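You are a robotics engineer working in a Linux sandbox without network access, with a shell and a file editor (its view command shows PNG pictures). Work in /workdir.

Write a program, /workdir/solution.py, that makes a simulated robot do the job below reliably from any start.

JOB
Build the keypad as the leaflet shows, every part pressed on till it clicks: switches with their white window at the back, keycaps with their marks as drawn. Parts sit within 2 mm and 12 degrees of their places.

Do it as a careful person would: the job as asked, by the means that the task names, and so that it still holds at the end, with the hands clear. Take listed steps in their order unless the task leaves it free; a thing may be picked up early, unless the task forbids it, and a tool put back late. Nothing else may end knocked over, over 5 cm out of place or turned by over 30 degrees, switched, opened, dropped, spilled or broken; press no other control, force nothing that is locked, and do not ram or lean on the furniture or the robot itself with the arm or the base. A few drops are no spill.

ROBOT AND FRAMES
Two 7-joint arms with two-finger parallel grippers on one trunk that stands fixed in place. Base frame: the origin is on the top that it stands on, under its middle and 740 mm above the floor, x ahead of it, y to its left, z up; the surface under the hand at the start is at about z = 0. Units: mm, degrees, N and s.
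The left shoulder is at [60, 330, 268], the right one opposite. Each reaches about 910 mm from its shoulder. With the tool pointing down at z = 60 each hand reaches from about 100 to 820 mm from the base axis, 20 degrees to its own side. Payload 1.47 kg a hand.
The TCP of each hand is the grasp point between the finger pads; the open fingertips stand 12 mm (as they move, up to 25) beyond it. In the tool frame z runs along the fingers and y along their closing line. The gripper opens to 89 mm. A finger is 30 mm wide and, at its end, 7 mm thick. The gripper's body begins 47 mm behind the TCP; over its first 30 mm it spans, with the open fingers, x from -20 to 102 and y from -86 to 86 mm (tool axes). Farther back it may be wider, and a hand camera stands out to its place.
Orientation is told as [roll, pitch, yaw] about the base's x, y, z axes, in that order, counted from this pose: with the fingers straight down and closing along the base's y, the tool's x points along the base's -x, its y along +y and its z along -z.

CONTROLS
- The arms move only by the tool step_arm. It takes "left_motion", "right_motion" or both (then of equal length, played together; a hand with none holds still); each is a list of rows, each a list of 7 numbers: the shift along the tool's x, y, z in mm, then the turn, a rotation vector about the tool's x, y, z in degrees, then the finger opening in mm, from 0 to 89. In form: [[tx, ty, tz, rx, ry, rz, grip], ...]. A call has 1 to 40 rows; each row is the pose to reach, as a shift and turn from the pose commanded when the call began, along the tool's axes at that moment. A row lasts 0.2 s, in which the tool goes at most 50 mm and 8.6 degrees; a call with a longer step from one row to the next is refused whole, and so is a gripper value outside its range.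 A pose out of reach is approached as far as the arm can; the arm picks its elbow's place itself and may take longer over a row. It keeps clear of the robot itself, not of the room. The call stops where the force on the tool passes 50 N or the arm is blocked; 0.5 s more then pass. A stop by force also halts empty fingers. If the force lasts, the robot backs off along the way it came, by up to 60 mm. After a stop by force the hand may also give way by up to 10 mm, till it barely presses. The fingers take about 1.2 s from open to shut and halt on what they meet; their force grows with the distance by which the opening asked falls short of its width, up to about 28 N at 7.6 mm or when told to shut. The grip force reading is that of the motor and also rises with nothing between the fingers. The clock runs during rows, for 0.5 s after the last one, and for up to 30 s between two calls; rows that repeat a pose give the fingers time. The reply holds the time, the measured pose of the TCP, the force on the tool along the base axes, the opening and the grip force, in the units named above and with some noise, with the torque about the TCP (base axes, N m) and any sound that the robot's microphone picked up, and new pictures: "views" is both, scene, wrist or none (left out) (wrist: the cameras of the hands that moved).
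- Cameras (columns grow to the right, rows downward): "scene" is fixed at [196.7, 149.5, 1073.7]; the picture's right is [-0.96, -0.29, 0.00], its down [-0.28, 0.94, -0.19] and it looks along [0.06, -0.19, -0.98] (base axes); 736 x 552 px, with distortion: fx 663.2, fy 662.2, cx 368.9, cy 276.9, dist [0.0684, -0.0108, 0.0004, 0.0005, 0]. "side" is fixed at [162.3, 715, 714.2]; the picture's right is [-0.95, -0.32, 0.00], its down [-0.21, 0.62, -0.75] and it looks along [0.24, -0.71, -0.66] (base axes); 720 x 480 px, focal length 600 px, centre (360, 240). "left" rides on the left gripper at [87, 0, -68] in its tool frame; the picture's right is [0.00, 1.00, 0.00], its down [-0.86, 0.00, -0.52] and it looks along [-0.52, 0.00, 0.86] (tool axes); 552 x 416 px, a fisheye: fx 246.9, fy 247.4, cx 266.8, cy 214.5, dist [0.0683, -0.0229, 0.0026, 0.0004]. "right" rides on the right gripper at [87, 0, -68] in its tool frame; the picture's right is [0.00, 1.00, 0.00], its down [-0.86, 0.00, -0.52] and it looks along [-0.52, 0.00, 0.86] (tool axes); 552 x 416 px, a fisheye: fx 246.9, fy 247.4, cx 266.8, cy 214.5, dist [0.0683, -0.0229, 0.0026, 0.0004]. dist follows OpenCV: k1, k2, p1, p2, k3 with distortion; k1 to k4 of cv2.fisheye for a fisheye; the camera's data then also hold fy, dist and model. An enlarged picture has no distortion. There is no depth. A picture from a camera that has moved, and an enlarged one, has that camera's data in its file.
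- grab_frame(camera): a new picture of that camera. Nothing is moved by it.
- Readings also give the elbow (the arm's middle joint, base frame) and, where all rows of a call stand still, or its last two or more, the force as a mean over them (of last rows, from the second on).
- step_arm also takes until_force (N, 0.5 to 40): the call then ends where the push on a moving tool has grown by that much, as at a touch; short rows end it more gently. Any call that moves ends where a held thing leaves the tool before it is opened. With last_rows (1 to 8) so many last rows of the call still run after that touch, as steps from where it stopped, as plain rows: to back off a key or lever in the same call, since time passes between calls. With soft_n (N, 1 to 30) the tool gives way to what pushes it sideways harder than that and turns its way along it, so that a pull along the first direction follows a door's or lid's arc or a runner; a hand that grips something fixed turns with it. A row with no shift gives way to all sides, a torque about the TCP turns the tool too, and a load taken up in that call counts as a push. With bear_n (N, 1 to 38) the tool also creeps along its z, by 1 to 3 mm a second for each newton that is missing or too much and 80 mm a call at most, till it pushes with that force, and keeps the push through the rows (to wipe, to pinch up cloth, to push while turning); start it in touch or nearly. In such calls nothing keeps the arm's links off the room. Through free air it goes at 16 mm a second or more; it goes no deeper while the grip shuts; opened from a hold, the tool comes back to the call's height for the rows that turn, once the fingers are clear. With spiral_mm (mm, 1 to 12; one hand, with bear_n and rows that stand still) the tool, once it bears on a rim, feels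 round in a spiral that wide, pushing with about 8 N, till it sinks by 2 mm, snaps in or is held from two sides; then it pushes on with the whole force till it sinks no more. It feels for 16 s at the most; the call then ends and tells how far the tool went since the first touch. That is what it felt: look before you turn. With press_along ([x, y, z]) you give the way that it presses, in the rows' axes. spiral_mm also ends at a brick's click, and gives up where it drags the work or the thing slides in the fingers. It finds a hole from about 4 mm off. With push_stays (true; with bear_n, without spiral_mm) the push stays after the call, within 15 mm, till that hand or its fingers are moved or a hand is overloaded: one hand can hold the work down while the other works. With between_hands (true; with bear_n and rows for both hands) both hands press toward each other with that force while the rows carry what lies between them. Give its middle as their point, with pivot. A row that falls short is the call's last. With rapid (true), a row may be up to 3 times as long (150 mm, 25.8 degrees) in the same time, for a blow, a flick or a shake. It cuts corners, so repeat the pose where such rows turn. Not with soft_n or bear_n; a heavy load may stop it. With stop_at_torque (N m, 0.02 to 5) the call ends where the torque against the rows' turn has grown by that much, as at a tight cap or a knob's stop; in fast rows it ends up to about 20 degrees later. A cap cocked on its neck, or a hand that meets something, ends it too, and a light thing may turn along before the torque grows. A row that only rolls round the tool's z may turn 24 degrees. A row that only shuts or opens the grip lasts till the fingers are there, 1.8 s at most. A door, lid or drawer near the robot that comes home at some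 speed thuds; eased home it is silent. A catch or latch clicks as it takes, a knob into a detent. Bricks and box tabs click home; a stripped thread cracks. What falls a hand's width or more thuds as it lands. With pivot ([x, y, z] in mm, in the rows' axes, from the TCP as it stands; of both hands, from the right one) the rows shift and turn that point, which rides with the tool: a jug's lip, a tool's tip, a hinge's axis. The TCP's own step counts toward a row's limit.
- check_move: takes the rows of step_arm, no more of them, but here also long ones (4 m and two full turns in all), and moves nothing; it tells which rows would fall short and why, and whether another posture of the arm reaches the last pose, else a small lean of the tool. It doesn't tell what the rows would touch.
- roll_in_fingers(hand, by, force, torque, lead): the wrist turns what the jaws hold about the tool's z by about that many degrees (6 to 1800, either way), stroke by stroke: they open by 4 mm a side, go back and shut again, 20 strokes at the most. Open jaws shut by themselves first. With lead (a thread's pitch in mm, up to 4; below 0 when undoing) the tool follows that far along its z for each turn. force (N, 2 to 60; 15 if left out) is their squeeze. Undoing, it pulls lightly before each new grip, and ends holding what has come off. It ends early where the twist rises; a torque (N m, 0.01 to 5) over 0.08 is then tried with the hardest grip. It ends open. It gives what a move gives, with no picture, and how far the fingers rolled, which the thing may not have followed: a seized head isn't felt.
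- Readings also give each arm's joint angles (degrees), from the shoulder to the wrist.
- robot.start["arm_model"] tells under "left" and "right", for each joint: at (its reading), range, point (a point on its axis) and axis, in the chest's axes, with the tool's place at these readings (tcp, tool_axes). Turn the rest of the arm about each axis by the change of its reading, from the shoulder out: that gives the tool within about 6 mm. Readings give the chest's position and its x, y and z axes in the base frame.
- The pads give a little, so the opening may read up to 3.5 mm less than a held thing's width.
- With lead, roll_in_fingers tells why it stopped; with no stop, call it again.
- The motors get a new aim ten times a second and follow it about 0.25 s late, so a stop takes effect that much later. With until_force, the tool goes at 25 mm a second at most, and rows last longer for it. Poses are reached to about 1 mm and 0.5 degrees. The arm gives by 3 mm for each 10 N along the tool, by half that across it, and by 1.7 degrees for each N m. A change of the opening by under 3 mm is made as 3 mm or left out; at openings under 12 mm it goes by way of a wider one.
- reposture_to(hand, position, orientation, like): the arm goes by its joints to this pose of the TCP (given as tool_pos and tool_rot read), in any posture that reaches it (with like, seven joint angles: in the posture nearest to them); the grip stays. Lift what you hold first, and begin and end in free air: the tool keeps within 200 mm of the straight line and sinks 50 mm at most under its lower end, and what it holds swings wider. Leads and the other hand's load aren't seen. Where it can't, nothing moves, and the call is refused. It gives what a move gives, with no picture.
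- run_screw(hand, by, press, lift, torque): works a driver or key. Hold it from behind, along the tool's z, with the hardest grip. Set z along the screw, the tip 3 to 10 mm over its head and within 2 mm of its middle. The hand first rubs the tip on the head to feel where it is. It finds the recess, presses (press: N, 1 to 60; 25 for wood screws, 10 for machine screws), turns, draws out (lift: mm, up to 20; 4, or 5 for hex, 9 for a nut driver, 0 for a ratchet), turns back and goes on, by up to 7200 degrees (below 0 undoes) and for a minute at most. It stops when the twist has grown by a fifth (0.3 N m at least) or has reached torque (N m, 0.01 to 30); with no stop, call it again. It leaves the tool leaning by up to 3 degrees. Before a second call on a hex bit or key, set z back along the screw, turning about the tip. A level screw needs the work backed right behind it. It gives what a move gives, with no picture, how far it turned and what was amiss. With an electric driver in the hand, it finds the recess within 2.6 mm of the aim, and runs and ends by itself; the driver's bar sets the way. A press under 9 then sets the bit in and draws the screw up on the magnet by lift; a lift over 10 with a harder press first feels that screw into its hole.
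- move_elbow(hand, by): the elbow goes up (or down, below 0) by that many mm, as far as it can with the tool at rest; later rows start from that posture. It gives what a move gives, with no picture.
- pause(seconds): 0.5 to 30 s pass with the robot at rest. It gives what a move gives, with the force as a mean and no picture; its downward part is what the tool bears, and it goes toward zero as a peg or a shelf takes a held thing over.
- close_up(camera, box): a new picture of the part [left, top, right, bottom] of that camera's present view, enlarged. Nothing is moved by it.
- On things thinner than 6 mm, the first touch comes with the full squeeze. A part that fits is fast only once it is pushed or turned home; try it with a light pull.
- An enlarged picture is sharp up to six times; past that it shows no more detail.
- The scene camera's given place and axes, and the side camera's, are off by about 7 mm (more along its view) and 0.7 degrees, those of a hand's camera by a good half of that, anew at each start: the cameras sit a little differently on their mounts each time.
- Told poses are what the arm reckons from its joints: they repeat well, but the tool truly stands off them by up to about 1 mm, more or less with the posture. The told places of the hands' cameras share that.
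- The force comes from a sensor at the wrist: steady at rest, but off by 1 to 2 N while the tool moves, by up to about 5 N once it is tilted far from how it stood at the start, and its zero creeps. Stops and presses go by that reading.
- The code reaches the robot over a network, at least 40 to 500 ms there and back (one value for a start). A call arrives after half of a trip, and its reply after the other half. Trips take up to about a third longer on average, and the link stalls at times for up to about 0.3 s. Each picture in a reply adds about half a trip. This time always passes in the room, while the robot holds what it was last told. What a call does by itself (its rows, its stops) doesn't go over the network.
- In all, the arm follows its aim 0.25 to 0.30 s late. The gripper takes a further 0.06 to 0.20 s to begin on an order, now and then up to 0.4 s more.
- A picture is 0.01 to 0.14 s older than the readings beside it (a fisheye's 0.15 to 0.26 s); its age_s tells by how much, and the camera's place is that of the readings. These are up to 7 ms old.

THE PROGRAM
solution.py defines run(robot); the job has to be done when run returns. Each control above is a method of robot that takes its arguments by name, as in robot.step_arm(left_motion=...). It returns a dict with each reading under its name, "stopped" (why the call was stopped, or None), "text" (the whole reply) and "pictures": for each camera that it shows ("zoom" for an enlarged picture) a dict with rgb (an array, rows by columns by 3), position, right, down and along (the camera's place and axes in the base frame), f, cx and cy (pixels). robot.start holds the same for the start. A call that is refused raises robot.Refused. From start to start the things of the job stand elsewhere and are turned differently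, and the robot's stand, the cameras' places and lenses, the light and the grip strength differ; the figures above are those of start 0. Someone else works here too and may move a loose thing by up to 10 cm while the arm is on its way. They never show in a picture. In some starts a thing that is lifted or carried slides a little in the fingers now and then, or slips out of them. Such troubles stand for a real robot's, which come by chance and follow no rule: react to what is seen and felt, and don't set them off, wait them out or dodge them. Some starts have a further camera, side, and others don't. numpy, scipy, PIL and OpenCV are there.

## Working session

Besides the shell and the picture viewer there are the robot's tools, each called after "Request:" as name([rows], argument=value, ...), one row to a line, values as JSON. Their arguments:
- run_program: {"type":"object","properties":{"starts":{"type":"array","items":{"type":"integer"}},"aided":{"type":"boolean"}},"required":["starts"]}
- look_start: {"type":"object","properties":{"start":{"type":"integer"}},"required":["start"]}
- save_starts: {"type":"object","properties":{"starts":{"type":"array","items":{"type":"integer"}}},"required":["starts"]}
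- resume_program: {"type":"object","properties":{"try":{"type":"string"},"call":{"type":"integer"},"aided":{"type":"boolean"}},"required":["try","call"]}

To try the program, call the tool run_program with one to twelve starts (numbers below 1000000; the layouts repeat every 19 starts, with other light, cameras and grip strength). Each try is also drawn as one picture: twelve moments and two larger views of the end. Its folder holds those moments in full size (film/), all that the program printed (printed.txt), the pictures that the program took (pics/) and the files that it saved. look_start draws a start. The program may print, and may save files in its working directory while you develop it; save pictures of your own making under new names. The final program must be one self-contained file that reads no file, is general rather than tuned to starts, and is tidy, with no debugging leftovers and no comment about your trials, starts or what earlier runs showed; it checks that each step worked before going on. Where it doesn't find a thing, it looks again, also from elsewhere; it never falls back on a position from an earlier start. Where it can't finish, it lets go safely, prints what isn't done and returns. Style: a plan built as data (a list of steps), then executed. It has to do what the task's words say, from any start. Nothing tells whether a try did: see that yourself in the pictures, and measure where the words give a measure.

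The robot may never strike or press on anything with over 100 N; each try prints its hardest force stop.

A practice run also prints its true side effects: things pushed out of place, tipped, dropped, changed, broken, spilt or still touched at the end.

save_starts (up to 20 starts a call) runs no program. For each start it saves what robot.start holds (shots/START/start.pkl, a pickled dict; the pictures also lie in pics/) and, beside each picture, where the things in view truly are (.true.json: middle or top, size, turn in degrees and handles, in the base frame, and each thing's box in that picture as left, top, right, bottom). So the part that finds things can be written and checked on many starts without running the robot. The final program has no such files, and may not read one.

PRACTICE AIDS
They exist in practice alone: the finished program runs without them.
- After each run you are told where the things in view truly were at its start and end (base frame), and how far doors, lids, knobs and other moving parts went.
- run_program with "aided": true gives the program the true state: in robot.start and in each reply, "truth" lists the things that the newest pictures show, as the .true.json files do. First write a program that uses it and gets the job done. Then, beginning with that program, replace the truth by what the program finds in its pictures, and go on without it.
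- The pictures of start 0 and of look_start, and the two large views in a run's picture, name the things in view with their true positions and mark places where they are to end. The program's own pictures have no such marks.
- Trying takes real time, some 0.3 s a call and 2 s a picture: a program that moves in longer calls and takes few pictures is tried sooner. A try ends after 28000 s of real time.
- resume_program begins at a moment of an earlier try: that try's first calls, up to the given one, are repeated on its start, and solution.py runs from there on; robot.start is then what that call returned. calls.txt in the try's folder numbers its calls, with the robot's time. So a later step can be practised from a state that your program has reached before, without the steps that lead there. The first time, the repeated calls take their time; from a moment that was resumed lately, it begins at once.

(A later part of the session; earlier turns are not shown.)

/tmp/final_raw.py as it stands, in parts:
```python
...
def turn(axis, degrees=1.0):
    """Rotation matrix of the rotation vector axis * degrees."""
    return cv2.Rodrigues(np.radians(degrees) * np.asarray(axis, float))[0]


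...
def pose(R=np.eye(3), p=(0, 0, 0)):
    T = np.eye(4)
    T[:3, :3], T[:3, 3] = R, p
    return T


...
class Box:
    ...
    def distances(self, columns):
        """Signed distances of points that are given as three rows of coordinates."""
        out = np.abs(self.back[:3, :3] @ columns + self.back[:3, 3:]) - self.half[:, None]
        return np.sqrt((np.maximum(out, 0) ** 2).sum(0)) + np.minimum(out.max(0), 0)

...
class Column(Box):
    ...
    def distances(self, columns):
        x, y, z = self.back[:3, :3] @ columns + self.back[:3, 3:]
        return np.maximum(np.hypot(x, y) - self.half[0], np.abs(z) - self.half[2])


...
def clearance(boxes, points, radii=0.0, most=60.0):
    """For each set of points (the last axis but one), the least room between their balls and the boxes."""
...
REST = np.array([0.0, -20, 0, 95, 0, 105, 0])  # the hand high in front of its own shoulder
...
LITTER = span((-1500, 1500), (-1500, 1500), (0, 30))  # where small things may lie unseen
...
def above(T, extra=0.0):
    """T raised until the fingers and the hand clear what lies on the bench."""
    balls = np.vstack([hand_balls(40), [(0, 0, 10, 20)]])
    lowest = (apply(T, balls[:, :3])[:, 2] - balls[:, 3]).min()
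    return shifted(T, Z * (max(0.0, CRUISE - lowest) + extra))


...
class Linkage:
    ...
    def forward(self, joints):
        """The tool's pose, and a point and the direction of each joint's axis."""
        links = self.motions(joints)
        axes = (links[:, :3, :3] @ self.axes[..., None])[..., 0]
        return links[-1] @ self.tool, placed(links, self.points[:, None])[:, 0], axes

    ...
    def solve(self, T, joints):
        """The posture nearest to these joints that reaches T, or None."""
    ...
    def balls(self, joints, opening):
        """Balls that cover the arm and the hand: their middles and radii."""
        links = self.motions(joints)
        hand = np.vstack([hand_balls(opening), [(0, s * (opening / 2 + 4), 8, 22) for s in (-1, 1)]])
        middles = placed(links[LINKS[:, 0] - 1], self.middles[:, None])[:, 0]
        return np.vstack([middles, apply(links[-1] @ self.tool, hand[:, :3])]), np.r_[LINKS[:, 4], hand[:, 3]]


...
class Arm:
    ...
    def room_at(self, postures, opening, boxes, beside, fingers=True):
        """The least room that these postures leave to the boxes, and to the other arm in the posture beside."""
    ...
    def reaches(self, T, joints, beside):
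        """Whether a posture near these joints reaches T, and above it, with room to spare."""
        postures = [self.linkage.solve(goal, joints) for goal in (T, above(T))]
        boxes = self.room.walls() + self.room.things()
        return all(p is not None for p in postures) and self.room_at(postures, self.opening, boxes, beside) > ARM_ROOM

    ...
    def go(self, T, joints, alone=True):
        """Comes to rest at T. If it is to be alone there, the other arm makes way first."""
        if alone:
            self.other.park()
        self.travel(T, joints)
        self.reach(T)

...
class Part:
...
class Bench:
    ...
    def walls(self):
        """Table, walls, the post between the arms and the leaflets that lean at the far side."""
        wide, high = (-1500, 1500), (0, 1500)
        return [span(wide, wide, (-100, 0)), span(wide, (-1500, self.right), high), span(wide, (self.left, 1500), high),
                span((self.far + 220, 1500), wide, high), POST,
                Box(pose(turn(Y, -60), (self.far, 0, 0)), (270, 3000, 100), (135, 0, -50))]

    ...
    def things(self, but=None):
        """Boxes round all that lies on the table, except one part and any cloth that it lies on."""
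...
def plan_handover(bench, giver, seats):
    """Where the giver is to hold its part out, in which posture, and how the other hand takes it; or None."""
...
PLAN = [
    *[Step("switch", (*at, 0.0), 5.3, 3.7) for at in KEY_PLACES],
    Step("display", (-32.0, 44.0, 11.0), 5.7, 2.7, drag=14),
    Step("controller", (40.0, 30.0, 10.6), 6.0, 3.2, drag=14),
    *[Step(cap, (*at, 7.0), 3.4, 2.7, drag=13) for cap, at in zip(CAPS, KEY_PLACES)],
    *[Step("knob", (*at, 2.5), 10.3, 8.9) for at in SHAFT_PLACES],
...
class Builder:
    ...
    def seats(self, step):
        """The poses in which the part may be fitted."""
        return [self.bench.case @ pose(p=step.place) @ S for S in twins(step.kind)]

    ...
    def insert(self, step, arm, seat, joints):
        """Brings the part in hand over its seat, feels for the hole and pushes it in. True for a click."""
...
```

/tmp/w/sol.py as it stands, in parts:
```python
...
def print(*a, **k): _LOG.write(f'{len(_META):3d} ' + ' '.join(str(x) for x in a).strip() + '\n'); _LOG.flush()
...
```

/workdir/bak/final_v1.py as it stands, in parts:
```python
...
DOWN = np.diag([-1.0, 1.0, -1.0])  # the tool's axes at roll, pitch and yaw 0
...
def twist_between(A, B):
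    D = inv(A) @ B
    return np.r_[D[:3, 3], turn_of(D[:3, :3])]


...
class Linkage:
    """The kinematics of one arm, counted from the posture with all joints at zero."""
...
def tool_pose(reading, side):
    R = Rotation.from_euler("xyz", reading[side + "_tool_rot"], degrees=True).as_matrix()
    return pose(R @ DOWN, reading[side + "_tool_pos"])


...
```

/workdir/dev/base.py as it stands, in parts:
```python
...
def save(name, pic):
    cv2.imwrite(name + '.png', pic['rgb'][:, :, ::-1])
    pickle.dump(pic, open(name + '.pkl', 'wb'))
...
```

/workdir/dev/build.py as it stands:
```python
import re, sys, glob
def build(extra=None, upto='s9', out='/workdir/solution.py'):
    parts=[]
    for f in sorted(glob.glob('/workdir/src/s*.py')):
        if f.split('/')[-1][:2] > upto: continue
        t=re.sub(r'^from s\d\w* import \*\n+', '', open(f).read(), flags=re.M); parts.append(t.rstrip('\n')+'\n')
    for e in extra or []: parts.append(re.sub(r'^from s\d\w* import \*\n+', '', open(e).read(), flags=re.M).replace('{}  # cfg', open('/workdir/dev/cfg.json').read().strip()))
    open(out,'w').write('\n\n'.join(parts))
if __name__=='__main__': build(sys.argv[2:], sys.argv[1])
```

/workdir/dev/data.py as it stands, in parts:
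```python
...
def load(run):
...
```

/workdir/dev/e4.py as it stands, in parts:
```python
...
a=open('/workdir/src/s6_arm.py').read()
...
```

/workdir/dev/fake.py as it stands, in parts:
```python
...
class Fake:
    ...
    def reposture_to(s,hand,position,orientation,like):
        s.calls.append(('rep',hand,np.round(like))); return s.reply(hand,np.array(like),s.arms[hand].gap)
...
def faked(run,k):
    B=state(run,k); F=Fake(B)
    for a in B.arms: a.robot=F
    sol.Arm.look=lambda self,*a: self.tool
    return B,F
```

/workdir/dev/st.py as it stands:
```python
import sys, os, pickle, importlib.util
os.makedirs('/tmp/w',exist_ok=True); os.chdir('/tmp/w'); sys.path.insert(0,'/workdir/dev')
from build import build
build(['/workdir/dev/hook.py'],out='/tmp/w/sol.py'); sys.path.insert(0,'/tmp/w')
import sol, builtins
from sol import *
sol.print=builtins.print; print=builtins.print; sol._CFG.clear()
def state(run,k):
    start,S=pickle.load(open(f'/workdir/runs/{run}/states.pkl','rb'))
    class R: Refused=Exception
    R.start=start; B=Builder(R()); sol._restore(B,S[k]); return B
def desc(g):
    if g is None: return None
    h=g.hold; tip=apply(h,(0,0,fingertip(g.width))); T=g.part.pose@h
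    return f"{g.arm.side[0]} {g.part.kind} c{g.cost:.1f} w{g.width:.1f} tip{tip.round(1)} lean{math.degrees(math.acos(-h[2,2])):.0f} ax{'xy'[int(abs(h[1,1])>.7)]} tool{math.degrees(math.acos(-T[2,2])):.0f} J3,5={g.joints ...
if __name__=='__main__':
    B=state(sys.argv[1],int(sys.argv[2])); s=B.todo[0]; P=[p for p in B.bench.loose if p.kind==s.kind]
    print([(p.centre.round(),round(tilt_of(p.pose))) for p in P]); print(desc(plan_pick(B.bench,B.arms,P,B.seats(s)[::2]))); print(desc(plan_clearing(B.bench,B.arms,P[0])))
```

```bash
cd /workdir; cat > /tmp/q.py <<'E'
import sys; sys.path.insert(0,'/workdir/dev')
from st import *
import numpy as np, json
B=state('041_start12',3); b=B.bench; print(b.right,b.left,b.far)
L,R=B.arms
q=np.array([-47.0, 59.4, 63.3, 132.0, -38.3, -11.6, -39.5])
m,r=R.linkage.balls(q,19.5)
print(R.linkage.forward(q)[0][:3,3].round())
for i,w in enumerate(b.walls()):
    d=w.distances(np.float32(m.T))-r; print(i,d.min().round(1),d.argmin(),m[d.argmin()].round())
P=pickle.load(open('/workdir/runs/044_start126/probe.pkl','rb')); print(P.keys())
E
python /tmp/q.py; W=220 dev/lg 041_start12 'room|handover|deviates|refused|no clear' 0 400 | cut -c1-150
```

```text
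-583.5 604.5 532.5
[566. -45. 119.]
0 93.1 38 [556. -34. 115.]
1 -9.1 5 [ 274. -535.  345.]
2 616.0 38 [556. -34. 115.]
3 144.7 24 [ 595. -107.  147.]
4 169.0 0 [ 105. -288.  268.]
5 -6.2 39 [581. -45. 116.]
dict_keys(['stopped', 'text', 'time_s', 'left_tool_pos', 'left_tool_rot', 'left_force', 'left_wrist_torque', 'left_finger_gap', 'left_gripper_force', 'left_joint angles', 'left_elbow', 'right_tool_pos', 'right_tool_rot', 'right_force', 'right_wrist_torque', 'right_finger_gap', 'right_gripper_force', 'right_joint angles', 'right_elbow', 'the right forearm leant on something, up to 49 N', 'chest position', 'chest axes', 'hardest press of base, trunk or arm so far', 'stops so far', 'stopped (right hand)', 'arm_model'])
 20 room -583.5 604.5 532.5 3 [((0.95), 327.0, 330.0), ((0.93), 334.0, -278.0), ((0.92), 198.0, -267.0), ((0.9), 484.0, 56.0), ((0.9), 486.0, 69.0), (
 96 room -583.5 604.5 531.0 3 [((0.96), 327.0, 328.0), ((0.94), 387.0, -280.0), ((0.93), 334.0, -276.0), ((0.91), 196.0, -267.0), ((0.9), 340.0, -194.
127 room -585.0 603.0 532.5 3 [((0.95), 326.0, 336.0), ((0.92), 198.0, -268.0), ((0.92), 334.0, -278.0), ((0.91), 484.0, 69.0), ((0.91), 484.0, 58.0),
139 deviates left [52. 0. 7. 137. -0. 43. 104.] [78. -2. -19. 137. -1. 44. 104.] [52. -2. 7. 137. 0. 44. 103.]
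161 refused right [77. -10. 11. 170. 45. -16. -14.] [85. -7. 10. 176. 61. -36. -13.]
161 refused right [74. -11. 18. 172. 59. -22. -18.] [85. -7. 10. 176. 61. -36. -13.]
161 refused right [71. -9. 8. 165. 41. -13. -7.] [85. -7. 10. 176. 61. -36. -13.]
161 Trouble: the right arm finds no clear way to [221. -33. 71.].
171 room -582.0 604.5 532.5 3 [((0.95), 326.0, 336.0), ((0.93), 388.0, -282.0), ((0.92), 334.0, -278.0), ((0.9), 484.0, 56.0), ((0.9), 486.0, 68.0), (
210 room -586.5 604.5 531.75 3 [((0.95), 326.0, 336.0), ((0.92), 334.0, -278.0), ((0.91), 387.0, -130.0), ((0.91), 388.0, -282.0), ((0.91), 196.0, -26
250 handover left [0.09 -0.24 -0.97] 16.67 [0. 1.5 5.06] [0. 0. -1.]
279 room -585.0 606.0 531.0 3 [((0.93), 388.0, -282.0), ((0.87), 387.0, -130.0), ((0.53), 292.0, -138.0), ((0.07), 324.0, 444.0), ((0.02), 414.0, 111.
```

```bash
cd /workdir; cat dev/fake.py | head -70; cat dev/smoke.py | head -40; python - <<'E'
from PIL import Image
P='runs/043_start126/pics/'
ims=[Image.open(P+n+'_zoom.png').convert('RGB').resize((380,380)) for n in ('494','505','510','950')]
W=Image.new('RGB',(1520,380))
for k,im in enumerate(ims): W.paste(im,(380*k,0))
W.save('dev/v.png')
E
```

```text
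from st import *
class Fake:
    class Refused(Exception): pass
    def __init__(s,B): s.B=B; s.calls=[]; s.arms={a.side:a for a in B.arms}
    def reply(s,side,joints,gap):
        a=s.arms[side]; T=a.linkage.forward(joints)[0]
        return {side+'_tool_pos':T[:3,3],side+'_tool_rot':Rotation.from_matrix(T[:3,:3]@DOWN).as_euler('xyz',degrees=True),side+'_joint angles':joints,side+'_force':[0,0,0],side+'_finger_gap':gap,'text':'','stopped':None,'time_s':0}
    def reposture_to(s,hand,position,orientation,like):
        s.calls.append(('rep',hand,np.round(like))); return s.reply(hand,np.array(like),s.arms[hand].gap)
    def step_arm(s,left_motion=None,right_motion=None,**k):
        side='left' if left_motion else 'right'; a=s.arms[side]; j=a.joints
        for r in left_motion or right_motion:
            n=a.linkage.solve(twisted(a.aim,np.array(r[:6])),j)
            if n is None: s.calls.append(('short',side,np.round(j))); break
            j=n
        s.calls.append(('step',side,np.round(j))); return s.reply(side,j,r[6])
def faked(run,k):
    B=state(run,k); F=Fake(B)
    for a in B.arms: a.robot=F
    sol.Arm.look=lambda self,*a: self.tool
    return B,F
from fake import *
import time
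for run in sys.argv[1:] or ('026_start6','026_start16','030_start18','030_start15','022_start0'):
    B,F=faked(run,0); t=time.time()
    n=[len(B.overview(a)) for a in sorted(B.arms,key=lambda a:a.parked)]
    S=pickle.load(open(f'/workdir/runs/{run}/states.pkl','rb'))[1]
    case=S[1]['bench']['case'] if S[1]['bench']['case'] is not None else flat_pose(412,-132,30,-81)
    B.bench.case=case; m=[]
    def cal(lens,f,views,case): m.append(len(views)); return case,0.1
    sol.calibrate=cal; sol.mat_colour=lambda *a:1
    for a in B.arms: B.calibrate(a)
    B,F=faked(run,1); 
    k=[len(B.views_round(p.centre,38)) for p in B.bench.loose]
    print(run,n,m,k,round(time.time()-t))
```

View /workdir/dev/v.png

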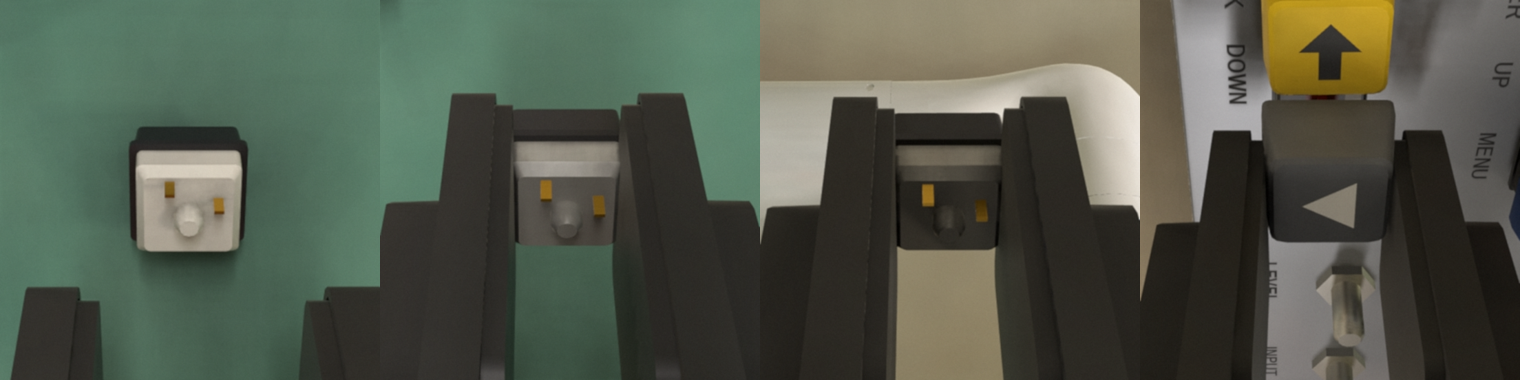

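```bash
cd /workdir/dev; cat > t_ho.py <<'E'
from fake import *
for yaw in 0,90,180,270:
    B,F=faked('041_start12',3); b=B.bench; L,R=B.arms
    b.loose=[p for p in b.loose if p.kind!='switch']
    def put(a,q,gap):
        a.joints=np.array(q,float); a.tool=a.aim=a.linkage.forward(a.joints)[0]; a.gap=a.opening=gap
    put(R,REST,60); put(L,[11.4, 9.9, 0.3, 151.8, 101.3, 86.4, -72.3],13.5)
    L.held=Part('switch',pose(turn(Z,yaw),(-0.9,0,25.3)))
    m=plan_handover(b,L,B.seats(PLAN[5])[::2])
    if not m: print(yaw,None); continue
    T,j,g=m; print(yaw,'giver',j.round(),T[:3,3].round(),'taker',g.joints.round())
    put(L,j,13.5); R.gap=R.opening=g.width+6
    goal=g.part.pose@g.hold
    asides = sorted([goal @ pose(p=(0, y, -75)) for y in (-50, 50)], key=lambda T: -T[2, 3])+[goal @ pose(p=-75 * Z)]
    print([R.reaches(T,g.joints,L.joints) for T in asides])
    first = next((T for T in asides if R.reaches(T, g.joints, L.joints)), goal @ pose(p=-45 * Z))
    F.calls=[]; R.go(first,g.joints,alone=False)
    for c in F.calls:
        mm,r=R.linkage.balls(c[2],R.gap); print('   ',c[0],c[2],round(float(clearance(b.walls(),mm,r))),R.linkage.forward(c[2])[0][:3,3].round())
E
timeout 300 python t_ho.py
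```

```text
0 giver [ -4.  44.  13. 140. -83. -81.  -4.] [360.  25. 176.] taker [ 11.  10.   1. 152. 101.  86. -72.]
[np.True_, np.True_, np.True_]
    rep [  3.  -2.  -7. 155.  86.  92. -63.] 60 [ 359. -101.  226.]
    step [  3.  -2.  -7. 155.  86.  92. -63.] 60 [ 359. -101.  226.]
90 giver [ 14.  10.  -2. 152. 101.  87. 108.] [359.  25. 175.] taker [ 11.  10.   1. 152. 101.  86. -72.]
[np.True_, np.True_, np.True_]
    rep [  3.  -2.  -7. 155.  86.  92. -63.] 60 [ 359. -101.  226.]
    step [  3.  -2.  -7. 155.  86.  92. -63.] 60 [ 359. -101.  226.]
180 giver [ -4.  44.  13. 140. -83. -81.  -4.] [360.  25. 176.] taker [ 11.  10.   1. 152. 101.  86. -72.]
[np.True_, np.True_, np.True_]
    rep [  3.  -2.  -7. 155.  86.  92. -63.] 60 [ 359. -101.  226.]
    step [  3.  -2.  -7. 155.  86.  92. -63.] 60 [ 359. -101.  226.]
270 giver [ 14.  10.  -2. 152. 101.  87. 108.] [359.  25. 175.] taker [ 11.  10.   1. 152. 101.  86. -72.]
[np.True_, np.True_, np.True_]
    rep [  3.  -2.  -7. 155.  86.  92. -63.] 60 [ 359. -101.  226.]
    step [  3.  -2.  -7. 155.  86.  92. -63.] 60 [ 359. -101.  226.]
```

```bash
cd /workdir/dev; cat > t_ho2.py <<'E'
from fake import *
for gj in ([-4,44,13,140,-83,-81,-4],[14,10,-2,152,101,87,108]):
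  for seed in range(3):
    sol.LOT=np.random.default_rng(seed)
    B,F=faked('041_start12',3); b=B.bench; L,R=B.arms
    b.loose=[p for p in b.loose if p.kind!='switch']
    def put(a,q,gap):
        a.joints=np.array(q,float); a.tool=a.aim=a.linkage.forward(a.joints)[0]; a.gap=a.opening=gap
    put(R,REST,19.5); put(L,[11.4, 9.9, 0.3, 151.8, 101.3, 86.4, -72.3],13.5)
    gj=np.array(gj,float); goal=R.linkage.forward(gj)[0]
    asides = sorted([goal @ pose(p=(0, y, -75)) for y in (-50, 50)], key=lambda T: -T[2, 3])+[goal @ pose(p=-75 * Z)]
    print(goal[:3,3].round(),[R.reaches(T,gj,L.joints) for T in asides])
    first = next((T for T in asides if R.reaches(T, gj, L.joints)), goal @ pose(p=-45 * Z))
    end=R.linkage.solve(above(first),gj); print('end',end.round(),R.room_at([end],R.gap,b.walls()+b.things()+[LITTER],L.joints))
    F.calls=[]; R.go(first,gj,alone=False)
    for c in F.calls:
        mm,r=R.linkage.balls(c[2],R.gap); print('   ',c[0],c[2],round(float(clearance(b.walls(),mm,r))),R.linkage.forward(c[2])[0][:3,3].round())
    if gj[0]>0: break
E
timeout 300 python t_ho2.py
```

```text
[363. -28. 175.] [np.True_, np.True_, np.True_]
end [-10.  41.   4. 152. -95. -85. -12.] 9.57037353515625
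    rep [  2. -69.  -5.  69. -16.  93.  -7.] 60 [ -30. -444.  820.]
    rep [  0. -56.  -4.  79. -26.  70.  -8.] 60 [ 136. -459.  886.]
    rep [ -1. -42.  -2.  90. -35.  48.  -8.] 60 [ 339. -432.  873.]
    rep [ -3. -28.  -1. 100. -45.  26.  -9.] 60 [ 519. -393.  783.]
    rep [ -4. -14.  -0. 110. -55.   4. -10.] 60 [ 644. -322.  613.]
    rep [ -6.  -0.   1. 121. -65. -19. -10.] 50 [ 668. -244.  399.]
    rep [ -7.  14.   2. 131. -75. -41. -11.] 37 [ 583. -163.  226.]
    rep [ -9.  27.   3. 141. -85. -63. -12.] 60 [ 444. -115.  154.]
    rep [-10.  41.   4. 152. -95. -85. -12.] 40 [ 311. -102.  173.]
    step [-10.  41.   4. 152. -95. -85. -12.] 40 [ 311. -102.  173.]
[363. -28. 175.] [np.True_, np.True_, np.True_]
end [-10.  41.   4. 152. -95. -85. -12.] 9.57037353515625
    rep [ 11. -28.  23. 132. -47.  44.   3.] 60 [ 491. -136.  409.]
    rep [  8. -16.  20. 135. -55.  22.   0.] 60 [ 534. -100.  323.]
    rep [  4.  -5.  17. 138. -63.   1.  -2.] 60 [536. -80. 239.]
    rep [  1.   7.  14. 142. -71. -21.  -5.] 60 [484. -57. 158.]
    rep [ -3.  18.  11. 145. -79. -42.  -7.] 60 [422. -54. 126.]
    rep [ -7.  30.   8. 148. -87. -64. -10.] 60 [357. -65. 136.]
    rep [-10.  41.   4. 152. -95. -85. -12.] 40 [ 311. -102.  173.]
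    step [-10.  41.   4. 152. -95. -85. -12.] 40 [ 311. -102.  173.]
[363. -28. 175.] [np.True_, np.True_, np.True_]
end [-10.  41.   4. 152. -95. -85. -12.] 9.57037353515625
    rep [  5. -29.  21. 132. -28.  53.  -3.] 60 [ 477. -207.  370.]
    rep [  3. -17.  18. 135. -39.  30.  -5.] 60 [ 545. -185.  310.]
    rep [ -0.  -5.  15. 138. -50.   7.  -6.] 51 [ 569. -159.  233.]
    rep [ -3.   6.  13. 142. -61. -16.  -8.] 45 [ 534. -119.  162.]
    rep [ -5.  18.  10. 145. -73. -39.  -9.] 60 [459. -84. 119.]
    rep [ -8.  30.   7. 148. -84. -62. -11.] 60 [379. -79. 125.]
    rep [-10.  41.   4. 152. -95. -85. -12.] 40 [ 311. -102.  173.]
    step [-10.  41.   4. 152. -95. -85. -12.] 40 [ 311. -102.  173.]
[357. -24. 174.] [np.True_, np.True_, np.True_]
end [  6.  -2. -10. 155.  86.  92. 117.] 55.0
    rep [  6.  -2. -10. 155.  86.  92. 117.] 60 [ 359. -101.  226.]
    step [  6.  -2. -10. 155.  86.  92. 117.] 60 [ 359. -101.  226.]
```

```bash
cd /workdir; grep -H "deviates" runs/03[0-9]*/log.txt runs/04*/log.txt | sed -E 's/ +/ /g; s#runs/##; s#/log.txt##' | cut -c1-175; echo; grep -H "refused" runs/03[4-9]*/log.txt runs/04*/log.txt | sed -E 's/ +/ /g; s#runs/##; s#/log.txt##' | cut -c1-140 | head -40; grep -H "leant\|blocked" runs/03[0-9]*/log.txt runs/04*/log.txt | cut -c1-220
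```

```text
030_start18: 46 deviates left [ 61. 6. 7. 105. -11. 95. 160.] [ 23. -0. 28. 125. -8. 74. 160.] [ 52. -0. -0. 125. -8. 73. 160.]
031_start15:116 deviates right [ 44. -0. 5. 138. -0. 43. -41.] [ 77. 0. -27. 136. 0. 44. -40.] [ 45. 0. 6. 136. -0. 44. -39.]
033_start9: 97 deviates left [ 28. 5. -18. 130. 2. 45. -36.] [ -4. -1. 4. 138. 0. 44. 0.] [ 23. -1. -23. 137. -1. 44. 0.]
038_start95:133 deviates right [ 110. 17. -54. 145. 4. -5. -132.] [ 120. 19. -59. 147. 18. -10. -166.] [ 121. 20. -66. 147. -7. -10. -145.]
040_start116: 60 deviates right [ 29. -4. -15. 140. -1. 44. -120.] [-12. -1. 25. 136. 0. 45. -32.] [ 26. -0. -12. 136. -0. 45. -31.]
040_start118: 25 deviates left [ 42. 1. -22. 136. 0. 43. -116.] [ 5. -2. 4. 139. 0. 43. 144.] [ 29. -2. -20. 139. -1. 43. 145.]
040_start118: 62 deviates left [ 83. -8. -14. 146. -30. 56. 134.] [ 59. 0. 13. 137. -27. 57. 134.] [ 84. 1. -12. 137. -26. 58. 134.]
041_start12:139 deviates left [ 52. 0. 7. 137. -0. 43. 104.] [ 78. -2. -19. 137. -1. 44. 104.] [ 52. -2. 7. 137. 0. 44. 103.]
041_start13: 91 deviates left [ 33. 0. 21. 137. -1. 44. 160.] [ 58. -0. -4. 138. -0. 43. -111.] [ 32. -0. 22. 138. 0. 42. -112.]
041_start14: 42 deviates right [ 34. -0. 18. 139. -33. 50. 121.] [ 46. -1. -20. 136. -0. 45. 72.] [ 21. -1. 5. 136. -0. 45. 72.]
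041_start15:259 deviates left [ 49. 4. 3. 133. -0. 43. -128.] [ 84. -1. -29. 135. -1. 47. -124.] [ 50. -1. 5. 135. -0. 47. -124.]

037_start3: 27 refused left [ 23. -58. -2. 170. 6. 88. 20.] [ 24. -74. 34. 169. 27. 103. -16.]
037_start3: 27 refused left [ 24. -66. 16. 169. 16. 95. 3.] [ 24. -74. 34. 169. 27. 103. -16.]
037_start3: 27 refused left [ 25. -54. 22. 151. 18. 95. -12.] [ 24. -74. 34. 169. 27. 103. -16.]
038_start100:181 refused right [ 10. -21. 37. 150. -113. -17. 74.] [ 21. -14. 24. 144. -95. -7. 96.]
038_start100:181 refused right [ 6. -23. 36. 135. -95. -16. 100.] [ 19. -14. 25. 128. -72. 4. 115.]
038_start100:181 refused right [-20. -32. 44. 106. -99. -26. 139.] [-10. -28. 35. 108. -79. -4. 141.]
038_start106:166 refused right [ -83. -38. 44. 160. -120. -42. 135.] [-105. -43. 52. 161. -140. -56. 147.]
038_start106:166 refused right [ -85. -45. 41. 152. -128. -54. 144.] [-101. -47. 43. 155. -147. -67. 152.]
038_start106:169 refused right [-54. -42. 44. 158. -90. -27. 130.] [-24. -36. 31. 159. -67. -6. 113.]
038_start106:169 refused right [-44. -48. 39. 147. -88. -24. 138.] [-16. -42. 27. 149. -65. 1. 118.]
038_start106:169 refused right [-49. -44. 32. 116. -96. -26. 162.] [-34. -38. 25. 116. -76. -4. 153.]
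038_start106:197 refused left [ 4. -61. -2. 172. -1. 89. 4.] [ 33. -45. 32. 169. 8. 72. 139.]
038_start106:201 refused left [ -0. -58. 25. 168. 24. 89. 4.] [ 9. -36. 30. 164. 11. 73. 160.]
038_start95:200 refused left [ 64. 62. 6. 40. -4. 78. -11.] [46. 63. 22. 47. 14. 56. 22.]
038_start98: 10 refused right [-32. -97. 26. 167. 54. 98. -66.] [-21. -60. 34. 162. 17. 94. -66.]
041_start12:161 refused right [ 77. -10. 11. 170. 45. -16. -14.] [ 85. -7. 10. 176. 61. -36. -13.]
041_start12:161 refused right [ 74. -11. 18. 172. 59. -22. -18.] [ 85. -7. 10. 176. 61. -36. -13.]
041_start12:161 refused right [ 71. -9. 8. 165. 41. -13. -7.] [ 85. -7. 10. 176. 61. -36. -13.]
041_start15:128 refused right [ 43. 3. 5. 136. 7. 34. 146.] [ 20. 30. -5. 110. 58. 100. -132.]
041_start15:227 refused right [-105. -46. 47. 164. -119. -67. -17.] [-114. -73. 56. 169. -126. -79. -20.]
041_start15:227 refused right [-104. -52. 40. 156. -126. -78. -10.] [-115. -72. 45. 162. -137. -85. -17.]
041_start15:227 refused right [-105. -52. 45. 157. -116. -69. -25.] [-114. -73. 56. 169. -126. -79. -20.]
041_start15:227 refused right [-106. -54. 40. 148. -123. -78. -18.] [-107. -57. 45. 165. -131. -83. -14.]
041_start15:227 refused right [-101. -54. 34. 165. -120. -72. -21.] [-114. -73. 56. 169. -126. -79. -20.]
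runs/031_start18/log.txt:310 REPLY right 1857 ['the right forearm leant on something, up to 50 N', 'hardest press of base, trunk or arm so far: 48 N', 'stops so far: 1', 'stopped (right hand): the arm was blocked; the co
runs/031_start18/log.txt:310 A view is left out: the right arm was stopped on its way: stopped (right hand): the arm was blocked; the commanded pose is now the measured one.
```

```bash
cd /workdir; cat > solution.py <<'E'
def run(robot):
    print(robot.start.get('text'))
E
```

```text
(no output)
```

Request:
resume_program(try="043_start126", call=474)

```text
start 126: the program ran to its end; ended at 691 s after 0 calls; force stops 0; side effects: kp switch is still touched; picture: runs/045_start126/film.png
truly, at the start (base frame, mm): keypad case middle [380.0, 27.0, 26.0], turned 99.0 degrees; key switch middle [277.0, 368.0, 8.0], turned -179.0 degrees; key switch middle [285.0, 215.0, 19.0], turned 0.0 degrees; key switch middle [247.0, 140.0, 17.0], turned -56.0 degrees; key switch middle [409.0, 232.0, 17.0], turned 11.0 degrees; key switch middle [355.0, 215.0, 19.0], turned 0.0 degrees; key switch middle [391.0, 168.0, 17.0], turned 87.0 degrees; red keycap middle [340.0, -195.0, 13.0], turned -90.0 degrees; white keycap middle [298.0, -129.0, 13.0], turned 54.0 degrees; blue keycap middle [335.0, -277.0, 13.0], turned -70.0 degrees; yellow keycap middle [196.0, -268.0, 8.0], turned -73.0 degrees; grey keycap middle [340.0, -140.0, 13.0], turned -90.0 degrees; green keycap middle [254.0, -204.0, 13.0], turned 1.0 degrees; knurled knob middle [387.0, -130.0, 16.0], turned -115.0 degrees; knurled knob middle [388.0, -281.0, 16.0], turned -71.0 degrees; controller module middle [326.0, 330.0, 14.0], turned -64.0 degrees
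truly, at the end (base frame, mm): keypad case middle [380.0, 27.0, 26.0], turned 99.0 degrees; key switch middle [360.0, -2.0, 175.0], turned -169.0 degrees; key switch middle [380.0, 14.0, 31.0], turned 99.0 degrees; key switch middle [429.0, -17.0, 31.0], turned 99.0 degrees; key switch middle [383.0, -5.0, 31.0], turned 99.0 degrees; key switch middle [426.0, 2.0, 31.0], turned 99.0 degrees; key switch middle [386.0, -23.0, 31.0], turned 98.0 degrees; red keycap middle [340.0, -195.0, 13.0], turned -90.0 degrees; white keycap middle [298.0, -129.0, 13.0], turned 54.0 degrees; blue keycap middle [335.0, -277.0, 13.0], turned -70.0 degrees; yellow keycap middle [196.0, -268.0, 8.0], turned -73.0 degrees; grey keycap middle [340.0, -140.0, 13.0], turned -90.0 degrees; green keycap middle [254.0, -204.0, 13.0], turned 1.0 degrees; knurled knob middle [387.0, -130.0, 16.0], turned -115.0 degrees; knurled knob middle [388.0, -281.0, 16.0], turned -71.0 degrees; controller module middle [326.0, 331.0, 14.0], turned -64.0 degrees
time_s: 690.6
left_tool_pos: [360.8, 25.1, 175.0]
left_tool_rot: [90.1, 0.2, -179.9]
left_force: [0.3, -0.2, 0.2]
left_wrist_torque: [0.03, 0.0, -0.04]
left_finger_gap: 13.5
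left_gripper_force: 28.0
left_joint angles: [11.5, 9.9, 0.4, 151.8, 101.3, 86.4, -72.3]
left_elbow: [160.2, 309.0, 548.0]
right_tool_pos: [494.0, -56.0, 163.7]
right_tool_rot: [33.5, 67.3, -68.6]
right_force: [-0.7, 0.4, -0.6]
right_wrist_torque: [0.1, -0.06, -0.08]
right_finger_gap: 20.0
right_gripper_force: 0.1
right_joint angles: [-9.8, 36.5, 13.3, 126.1, -83.6, -60.1, 4.9]
right_elbow: [274.2, -355.0, 472.9]
chest position: [0.1, 0.0, 268.0]
chest axes: [[1.0, -0.0001, 0.0], [0.0001, 1.0, 0.0], [0.0, 0.0, 1.0]]
```

```bash
cd /workdir; cp bak/final_v1.py solution.py
```

```text
(no output)
```

```bash
cd /workdir; cp bak/final_v1.py solution.py; cat >> solution.py <<'E'


def run(robot):
    np.set_printoptions(suppress=True, precision=0, linewidth=200)
    s = robot.start
    lk = Linkage(s, "right")
    q0 = np.array(s["right_joint angles"]); T0 = tool_pose(s, "right")
    for q in ([-10, 41, 4, 152, -95, -85, -12], [-10, 48, 10, 135, -95, -82, 0], [-12, 50, 12, 130, -97, -83, 4]):
        q = np.array(q, float)
        rows = [[*twist_between(T0, lk.forward(j)[0]).tolist(), 20.0] for j in np.linspace(q0, q, 7)[1:]]
        r = robot.check_move(right_motion=rows); print(q, lk.forward(q)[0][:3, 3], {k: v for k, v in r.items() if k != 'pictures'})
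    q = np.array([-10, 41, 4, 152, -95, -85, -12.]); T = lk.forward(q)[0]
    angles = Rotation.from_matrix(T[:3, :3] @ DOWN).as_euler("xyz", degrees=True)
    try:
        r = robot.reposture_to(hand="right", position=T[:3, 3].tolist(), orientation=angles.tolist(), like=q.tolist())
        print(r["right_joint angles"], r["right_tool_pos"], r["stopped"], r["time_s"])
    except robot.Refused as e: print("refused", e)
E
```

```text
(no output)
```

Request:
resume_program(try="043_start126", call=474)

```text
start 126: the program ran to its end; ended at 691 s after 4 calls; force stops 0; side effects: kp switch is still touched; picture: runs/046_start126/film.png
truly, at the start (base frame, mm): keypad case middle [380.0, 27.0, 26.0], turned 99.0 degrees; key switch middle [277.0, 368.0, 8.0], turned -179.0 degrees; key switch middle [285.0, 215.0, 19.0], turned 0.0 degrees; key switch middle [247.0, 140.0, 17.0], turned -56.0 degrees; key switch middle [409.0, 232.0, 17.0], turned 11.0 degrees; key switch middle [355.0, 215.0, 19.0], turned 0.0 degrees; key switch middle [391.0, 168.0, 17.0], turned 87.0 degrees; red keycap middle [340.0, -195.0, 13.0], turned -90.0 degrees; white keycap middle [298.0, -129.0, 13.0], turned 54.0 degrees; blue keycap middle [335.0, -277.0, 13.0], turned -70.0 degrees; yellow keycap middle [196.0, -268.0, 8.0], turned -73.0 degrees; grey keycap middle [340.0, -140.0, 13.0], turned -90.0 degrees; green keycap middle [254.0, -204.0, 13.0], turned 1.0 degrees; knurled knob middle [387.0, -130.0, 16.0], turned -115.0 degrees; knurled knob middle [388.0, -281.0, 16.0], turned -71.0 degrees; controller module middle [326.0, 330.0, 14.0], turned -64.0 degrees
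truly, at the end (base frame, mm): keypad case middle [380.0, 27.0, 26.0], turned 99.0 degrees; key switch middle [360.0, -2.0, 175.0], turned -171.0 degrees; key switch middle [380.0, 14.0, 31.0], turned 99.0 degrees; key switch middle [429.0, -17.0, 31.0], turned 99.0 degrees; key switch middle [383.0, -5.0, 31.0], turned 99.0 degrees; key switch middle [426.0, 2.0, 31.0], turned 99.0 degrees; key switch middle [386.0, -23.0, 31.0], turned 98.0 degrees; red keycap middle [340.0, -195.0, 13.0], turned -90.0 degrees; white keycap middle [298.0, -129.0, 13.0], turned 54.0 degrees; blue keycap middle [335.0, -277.0, 13.0], turned -70.0 degrees; yellow keycap middle [196.0, -268.0, 8.0], turned -73.0 degrees; grey keycap middle [340.0, -140.0, 13.0], turned -90.0 degrees; green keycap middle [254.0, -204.0, 13.0], turned 1.0 degrees; knurled knob middle [387.0, -130.0, 16.0], turned -115.0 degrees; knurled knob middle [388.0, -281.0, 16.0], turned -71.0 degrees; controller module middle [326.0, 331.0, 14.0], turned -64.0 degrees
[-10.  41.   4. 152. -95. -85. -12.] [352.  86.  55.] {'stopped': None, 'text': 'right hand would fall short: row 2, 3, 4, 5, 6 (row 2: joint 2, 6 at its end (1 is at the shoulder); short by 32.0 mm and 3.0 degrees; another posture of the arm reaches the last pose)', 'right hand would fall short': 'row 2, 3, 4, 5, 6 (row 2: joint 2, 6 at its end (1 is at the shoulder); short by 32.0 mm and 3.0 degrees; another posture of the arm reaches the last pose)'}
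[-10.  48.  10. 135. -95. -82.   0.] [397. 116.  41.] {'stopped': None, 'text': 'right hand would fall short: row 3, 4, 5, 6 (row 3: the arm would meet the other arm; short by 25.0 mm and 3.0 degrees; another posture of the arm reaches the last pose)', 'right hand would fall short': 'row 3, 4, 5, 6 (row 3: the arm would meet the other arm; short by 25.0 mm and 3.0 degrees; another posture of the arm reaches the last pose)'}
[-12.  50.  12. 130. -97. -83.   4.] [411. 116.  56.] {'stopped': None, 'text': 'right hand would fall short: row 3, 4, 5, 6 (row 3: the arm would meet the other arm; short by 19.0 mm and 3.0 degrees; another posture of the arm reaches the last pose)', 'right hand would fall short': 'row 3, 4, 5, 6 (row 3: the arm would meet the other arm; short by 19.0 mm and 3.0 degrees; another posture of the arm reaches the last pose)'}
refused it found no way there; nothing moved
```

```bash
cd /workdir; cp bak/final_v1.py solution.py
```

```text
(no output)
```

```bash
cd /workdir/dev; cat > t_ho3.py <<'E'
from fake import *
B,F=faked('041_start12',3); L,R=B.arms; lk=R.linkage
q0=np.array([-9.8, 36.5, 13.3, 126.1, -83.6, -60.1, 4.9]); T0=lk.forward(q0)[0]; print(T0[:3,3])
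qb=np.array([-47.0, 59.4, 63.3, 132.0, -38.3, -11.6, -39.5])
L.joints=np.array([11.4, 9.9, 0.3, 151.8, 101.3, 86.4, -72.3]); L.gap=13.5
G=lk.forward(np.array([-4,44,13,140,-83,-81,-4.]))[0]
print(G.round(2))
goal=tool_pose({'left_tool_rot':[90.1,.2,-179.9],'left_tool_pos':[360.9,25.3,175]},'left'); print(goal.round(2))
# extrapolate the robot's own joint path
for f in (1.0,1.2,1.5,1.8,2,2.2,2.5,2.8):
    q=q0+f*(qb-q0); T=lk.forward(q)[0]; print(f,q.round(),T[:3,3].round(),T[:3,2].round(2),T[:3,0].round(2))
E
python t_ho3.py
```

```text
[494.02 -55.39 163.73]
[[  0.     1.     0.02 362.9 ]
 [  0.01  -0.02   1.   -28.16]
 [  1.    -0.    -0.01 175.  ]
 [  0.     0.     0.     1.  ]]
[[  1.   -0.    0.  360.9]
 [  0.    0.   -1.   25.3]
 [  0.    1.    0.  175. ]
 [  0.    0.    0.    1. ]]
1.0 [-47.  59.  63. 132. -38. -12. -40.] [566. -45. 119.] [ 0.36  0.79 -0.5 ] [0.18 0.47 0.87]
1.2 [-54.  64.  73. 133. -29.  -2. -48.] [558. -45. 153.] [ 0.29  0.83 -0.47] [0.19 0.43 0.88]
1.5 [-66.  71.  88. 135. -16.  13. -62.] [534. -54. 237.] [ 0.17  0.92 -0.35] [0.12 0.33 0.94]
1.8 [-77.  78. 103. 137.  -2.  27. -75.] [488. -85. 350.] [ 0.05  0.99 -0.16] [-0.05  0.16  0.99]
2 [-84.  82. 113. 138.   7.  37. -84.] [ 439. -120.  430.] [-0.05  1.   -0.03] [-0.21  0.02  0.98]
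2.2 [-92.  87. 123. 139.  16.  47. -93.] [ 372. -161.  502.] [-0.15  0.99  0.07] [-0.4  -0.13  0.91]
2.5 [-103.   94.  138.  141.   30.   61. -106.] [ 239. -221.  580.] [-0.31  0.94  0.13] [-0.68 -0.32  0.66]
2.8 [-114.  101.  153.  143.   43.   76. -119.] [  81. -256.  602.] [-0.46  0.89  0.05] [-0.84 -0.45  0.29]
```

```bash
cd /workdir/dev; cat > t_ho4.py <<'E'
from fake import *
B,F=faked('041_start12',3); L,R=B.arms; lk=R.linkage; b=B.bench
q0=np.array([-9.8, 36.5, 13.3, 126.1, -83.6, -60.1, 4.9]); T0=lk.forward(q0)[0]
L.joints=np.array([11.4, 9.9, 0.3, 151.8, 101.3, 86.4, -72.3]); L.gap=13.5; R.gap=20
gj=np.array([-4,44,13,140,-83,-81,-4.]); G=lk.forward(gj)[0]
out=[]
for y in (-50,50,0):
    T=G@pose(p=(0,y,-75)); q=lk.solve(above(T),gj); print(y,T[:3,3].round(),q.round(),[round(float(R.room_at([j],20,b.walls()+b.things()+[LITTER],L.joints))) for j in np.linspace(q0,q,6)])
    rows=[[*twist_between(T0, lk.forward(j)[0]).tolist(), 20.0] for j in np.linspace(q0, q, 7)[1:]]
    T=lk.forward(q)[0]
    out.append((rows,T[:3,3].tolist(),Rotation.from_matrix(T[:3, :3] @ DOWN).as_euler("xyz", degrees=True).tolist(),q.tolist()))
open('/workdir/solution.py','w').write(f'''
C={out!r}
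def run(robot):
    for rows,p,a,q in C: print([round(v) for v in p], robot.check_move(right_motion=rows)["text"])
    rows,p,a,q=C[0]
    try:
        r = robot.reposture_to(hand="right", position=p, orientation=a, like=q)
        print(r["right_joint angles"], r["right_tool_pos"], r["stopped"], r["time_s"])
    except robot.Refused as e: print("refused", e)
''')
E
python t_ho4.py
```

```text
-50 [ 312. -102.  176.] [-10.  41.   4. 152. -95. -85. -12.] [55, 55, 42, 36, 21, 10]
50 [ 412. -104.  175.] [-10.  46.   6. 129. -95. -85.   6.] [55, 55, 55, 45, 31, 17]
0 [ 362. -103.  176.] [-10.  43.   6. 141. -95. -86.  -3.] [55, 55, 52, 41, 29, 15]
```

Request:
resume_program(try="043_start126", call=474)

```text
start 126: the program ran to its end; ended at 695 s after 4 calls; force stops 0; side effects: kp switch is still touched; pressed on wallx- with the arm or base; picture: runs/047_start126/film.png
truly, at the start (base frame, mm): keypad case middle [380.0, 27.0, 26.0], turned 99.0 degrees; key switch middle [277.0, 368.0, 8.0], turned -179.0 degrees; key switch middle [285.0, 215.0, 19.0], turned 0.0 degrees; key switch middle [247.0, 140.0, 17.0], turned -56.0 degrees; key switch middle [409.0, 232.0, 17.0], turned 11.0 degrees; key switch middle [355.0, 215.0, 19.0], turned 0.0 degrees; key switch middle [391.0, 168.0, 17.0], turned 87.0 degrees; red keycap middle [340.0, -195.0, 13.0], turned -90.0 degrees; white keycap middle [298.0, -129.0, 13.0], turned 54.0 degrees; blue keycap middle [335.0, -277.0, 13.0], turned -70.0 degrees; yellow keycap middle [196.0, -268.0, 8.0], turned -73.0 degrees; grey keycap middle [340.0, -140.0, 13.0], turned -90.0 degrees; green keycap middle [254.0, -204.0, 13.0], turned 1.0 degrees; knurled knob middle [387.0, -130.0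, 16.0], turned -115.0 degrees; knurled knob middle [388.0, -281.0, 16.0], turned -71.0 degrees; controller module middle [326.0, 330.0, 14.0], turned -64.0 degrees
truly, at the end (base frame, mm): keypad case middle [380.0, 27.0, 26.0], turned 99.0 degrees; key switch middle [360.0, -1.0, 175.0], turned -168.0 degrees; key switch middle [380.0, 14.0, 31.0], turned 99.0 degrees; key switch middle [429.0, -17.0, 31.0], turned 99.0 degrees; key switch middle [383.0, -5.0, 31.0], turned 99.0 degrees; key switch middle [426.0, 2.0, 31.0], turned 99.0 degrees; key switch middle [386.0, -23.0, 31.0], turned 98.0 degrees; red keycap middle [340.0, -195.0, 13.0], turned -90.0 degrees; white keycap middle [298.0, -129.0, 13.0], turned 54.0 degrees; blue keycap middle [335.0, -277.0, 13.0], turned -70.0 degrees; yellow keycap middle [196.0, -268.0, 8.0], turned -73.0 degrees; grey keycap middle [340.0, -140.0, 13.0], turned -90.0 degrees; green keycap middle [254.0, -204.0, 13.0], turned 1.0 degrees; knurled knob middle [387.0, -130.0, 16.0], turned -115.0 degrees; knurled knob middle [388.0, -281.0, 16.0], turned -71.0 degrees; controller module middle [326.0, 331.0, 14.0], turned -64.0 degrees
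[312, -102, 176] every row is in reach
[412, -104, 175] every row is in reach
[362, -103, 176] every row is in reach
[60.2, -35.4, -57.1, 159.2, -1.1, 2.2, -74.4] [497.1, -237.4, 222.9] stopped (right hand): the arm was blocked (forearm on something outside); the commanded pose is now the measured one 695.3
```

```bash
cd /workdir; cp bak/final_v1.py solution.py
```

```text
(no output)
```

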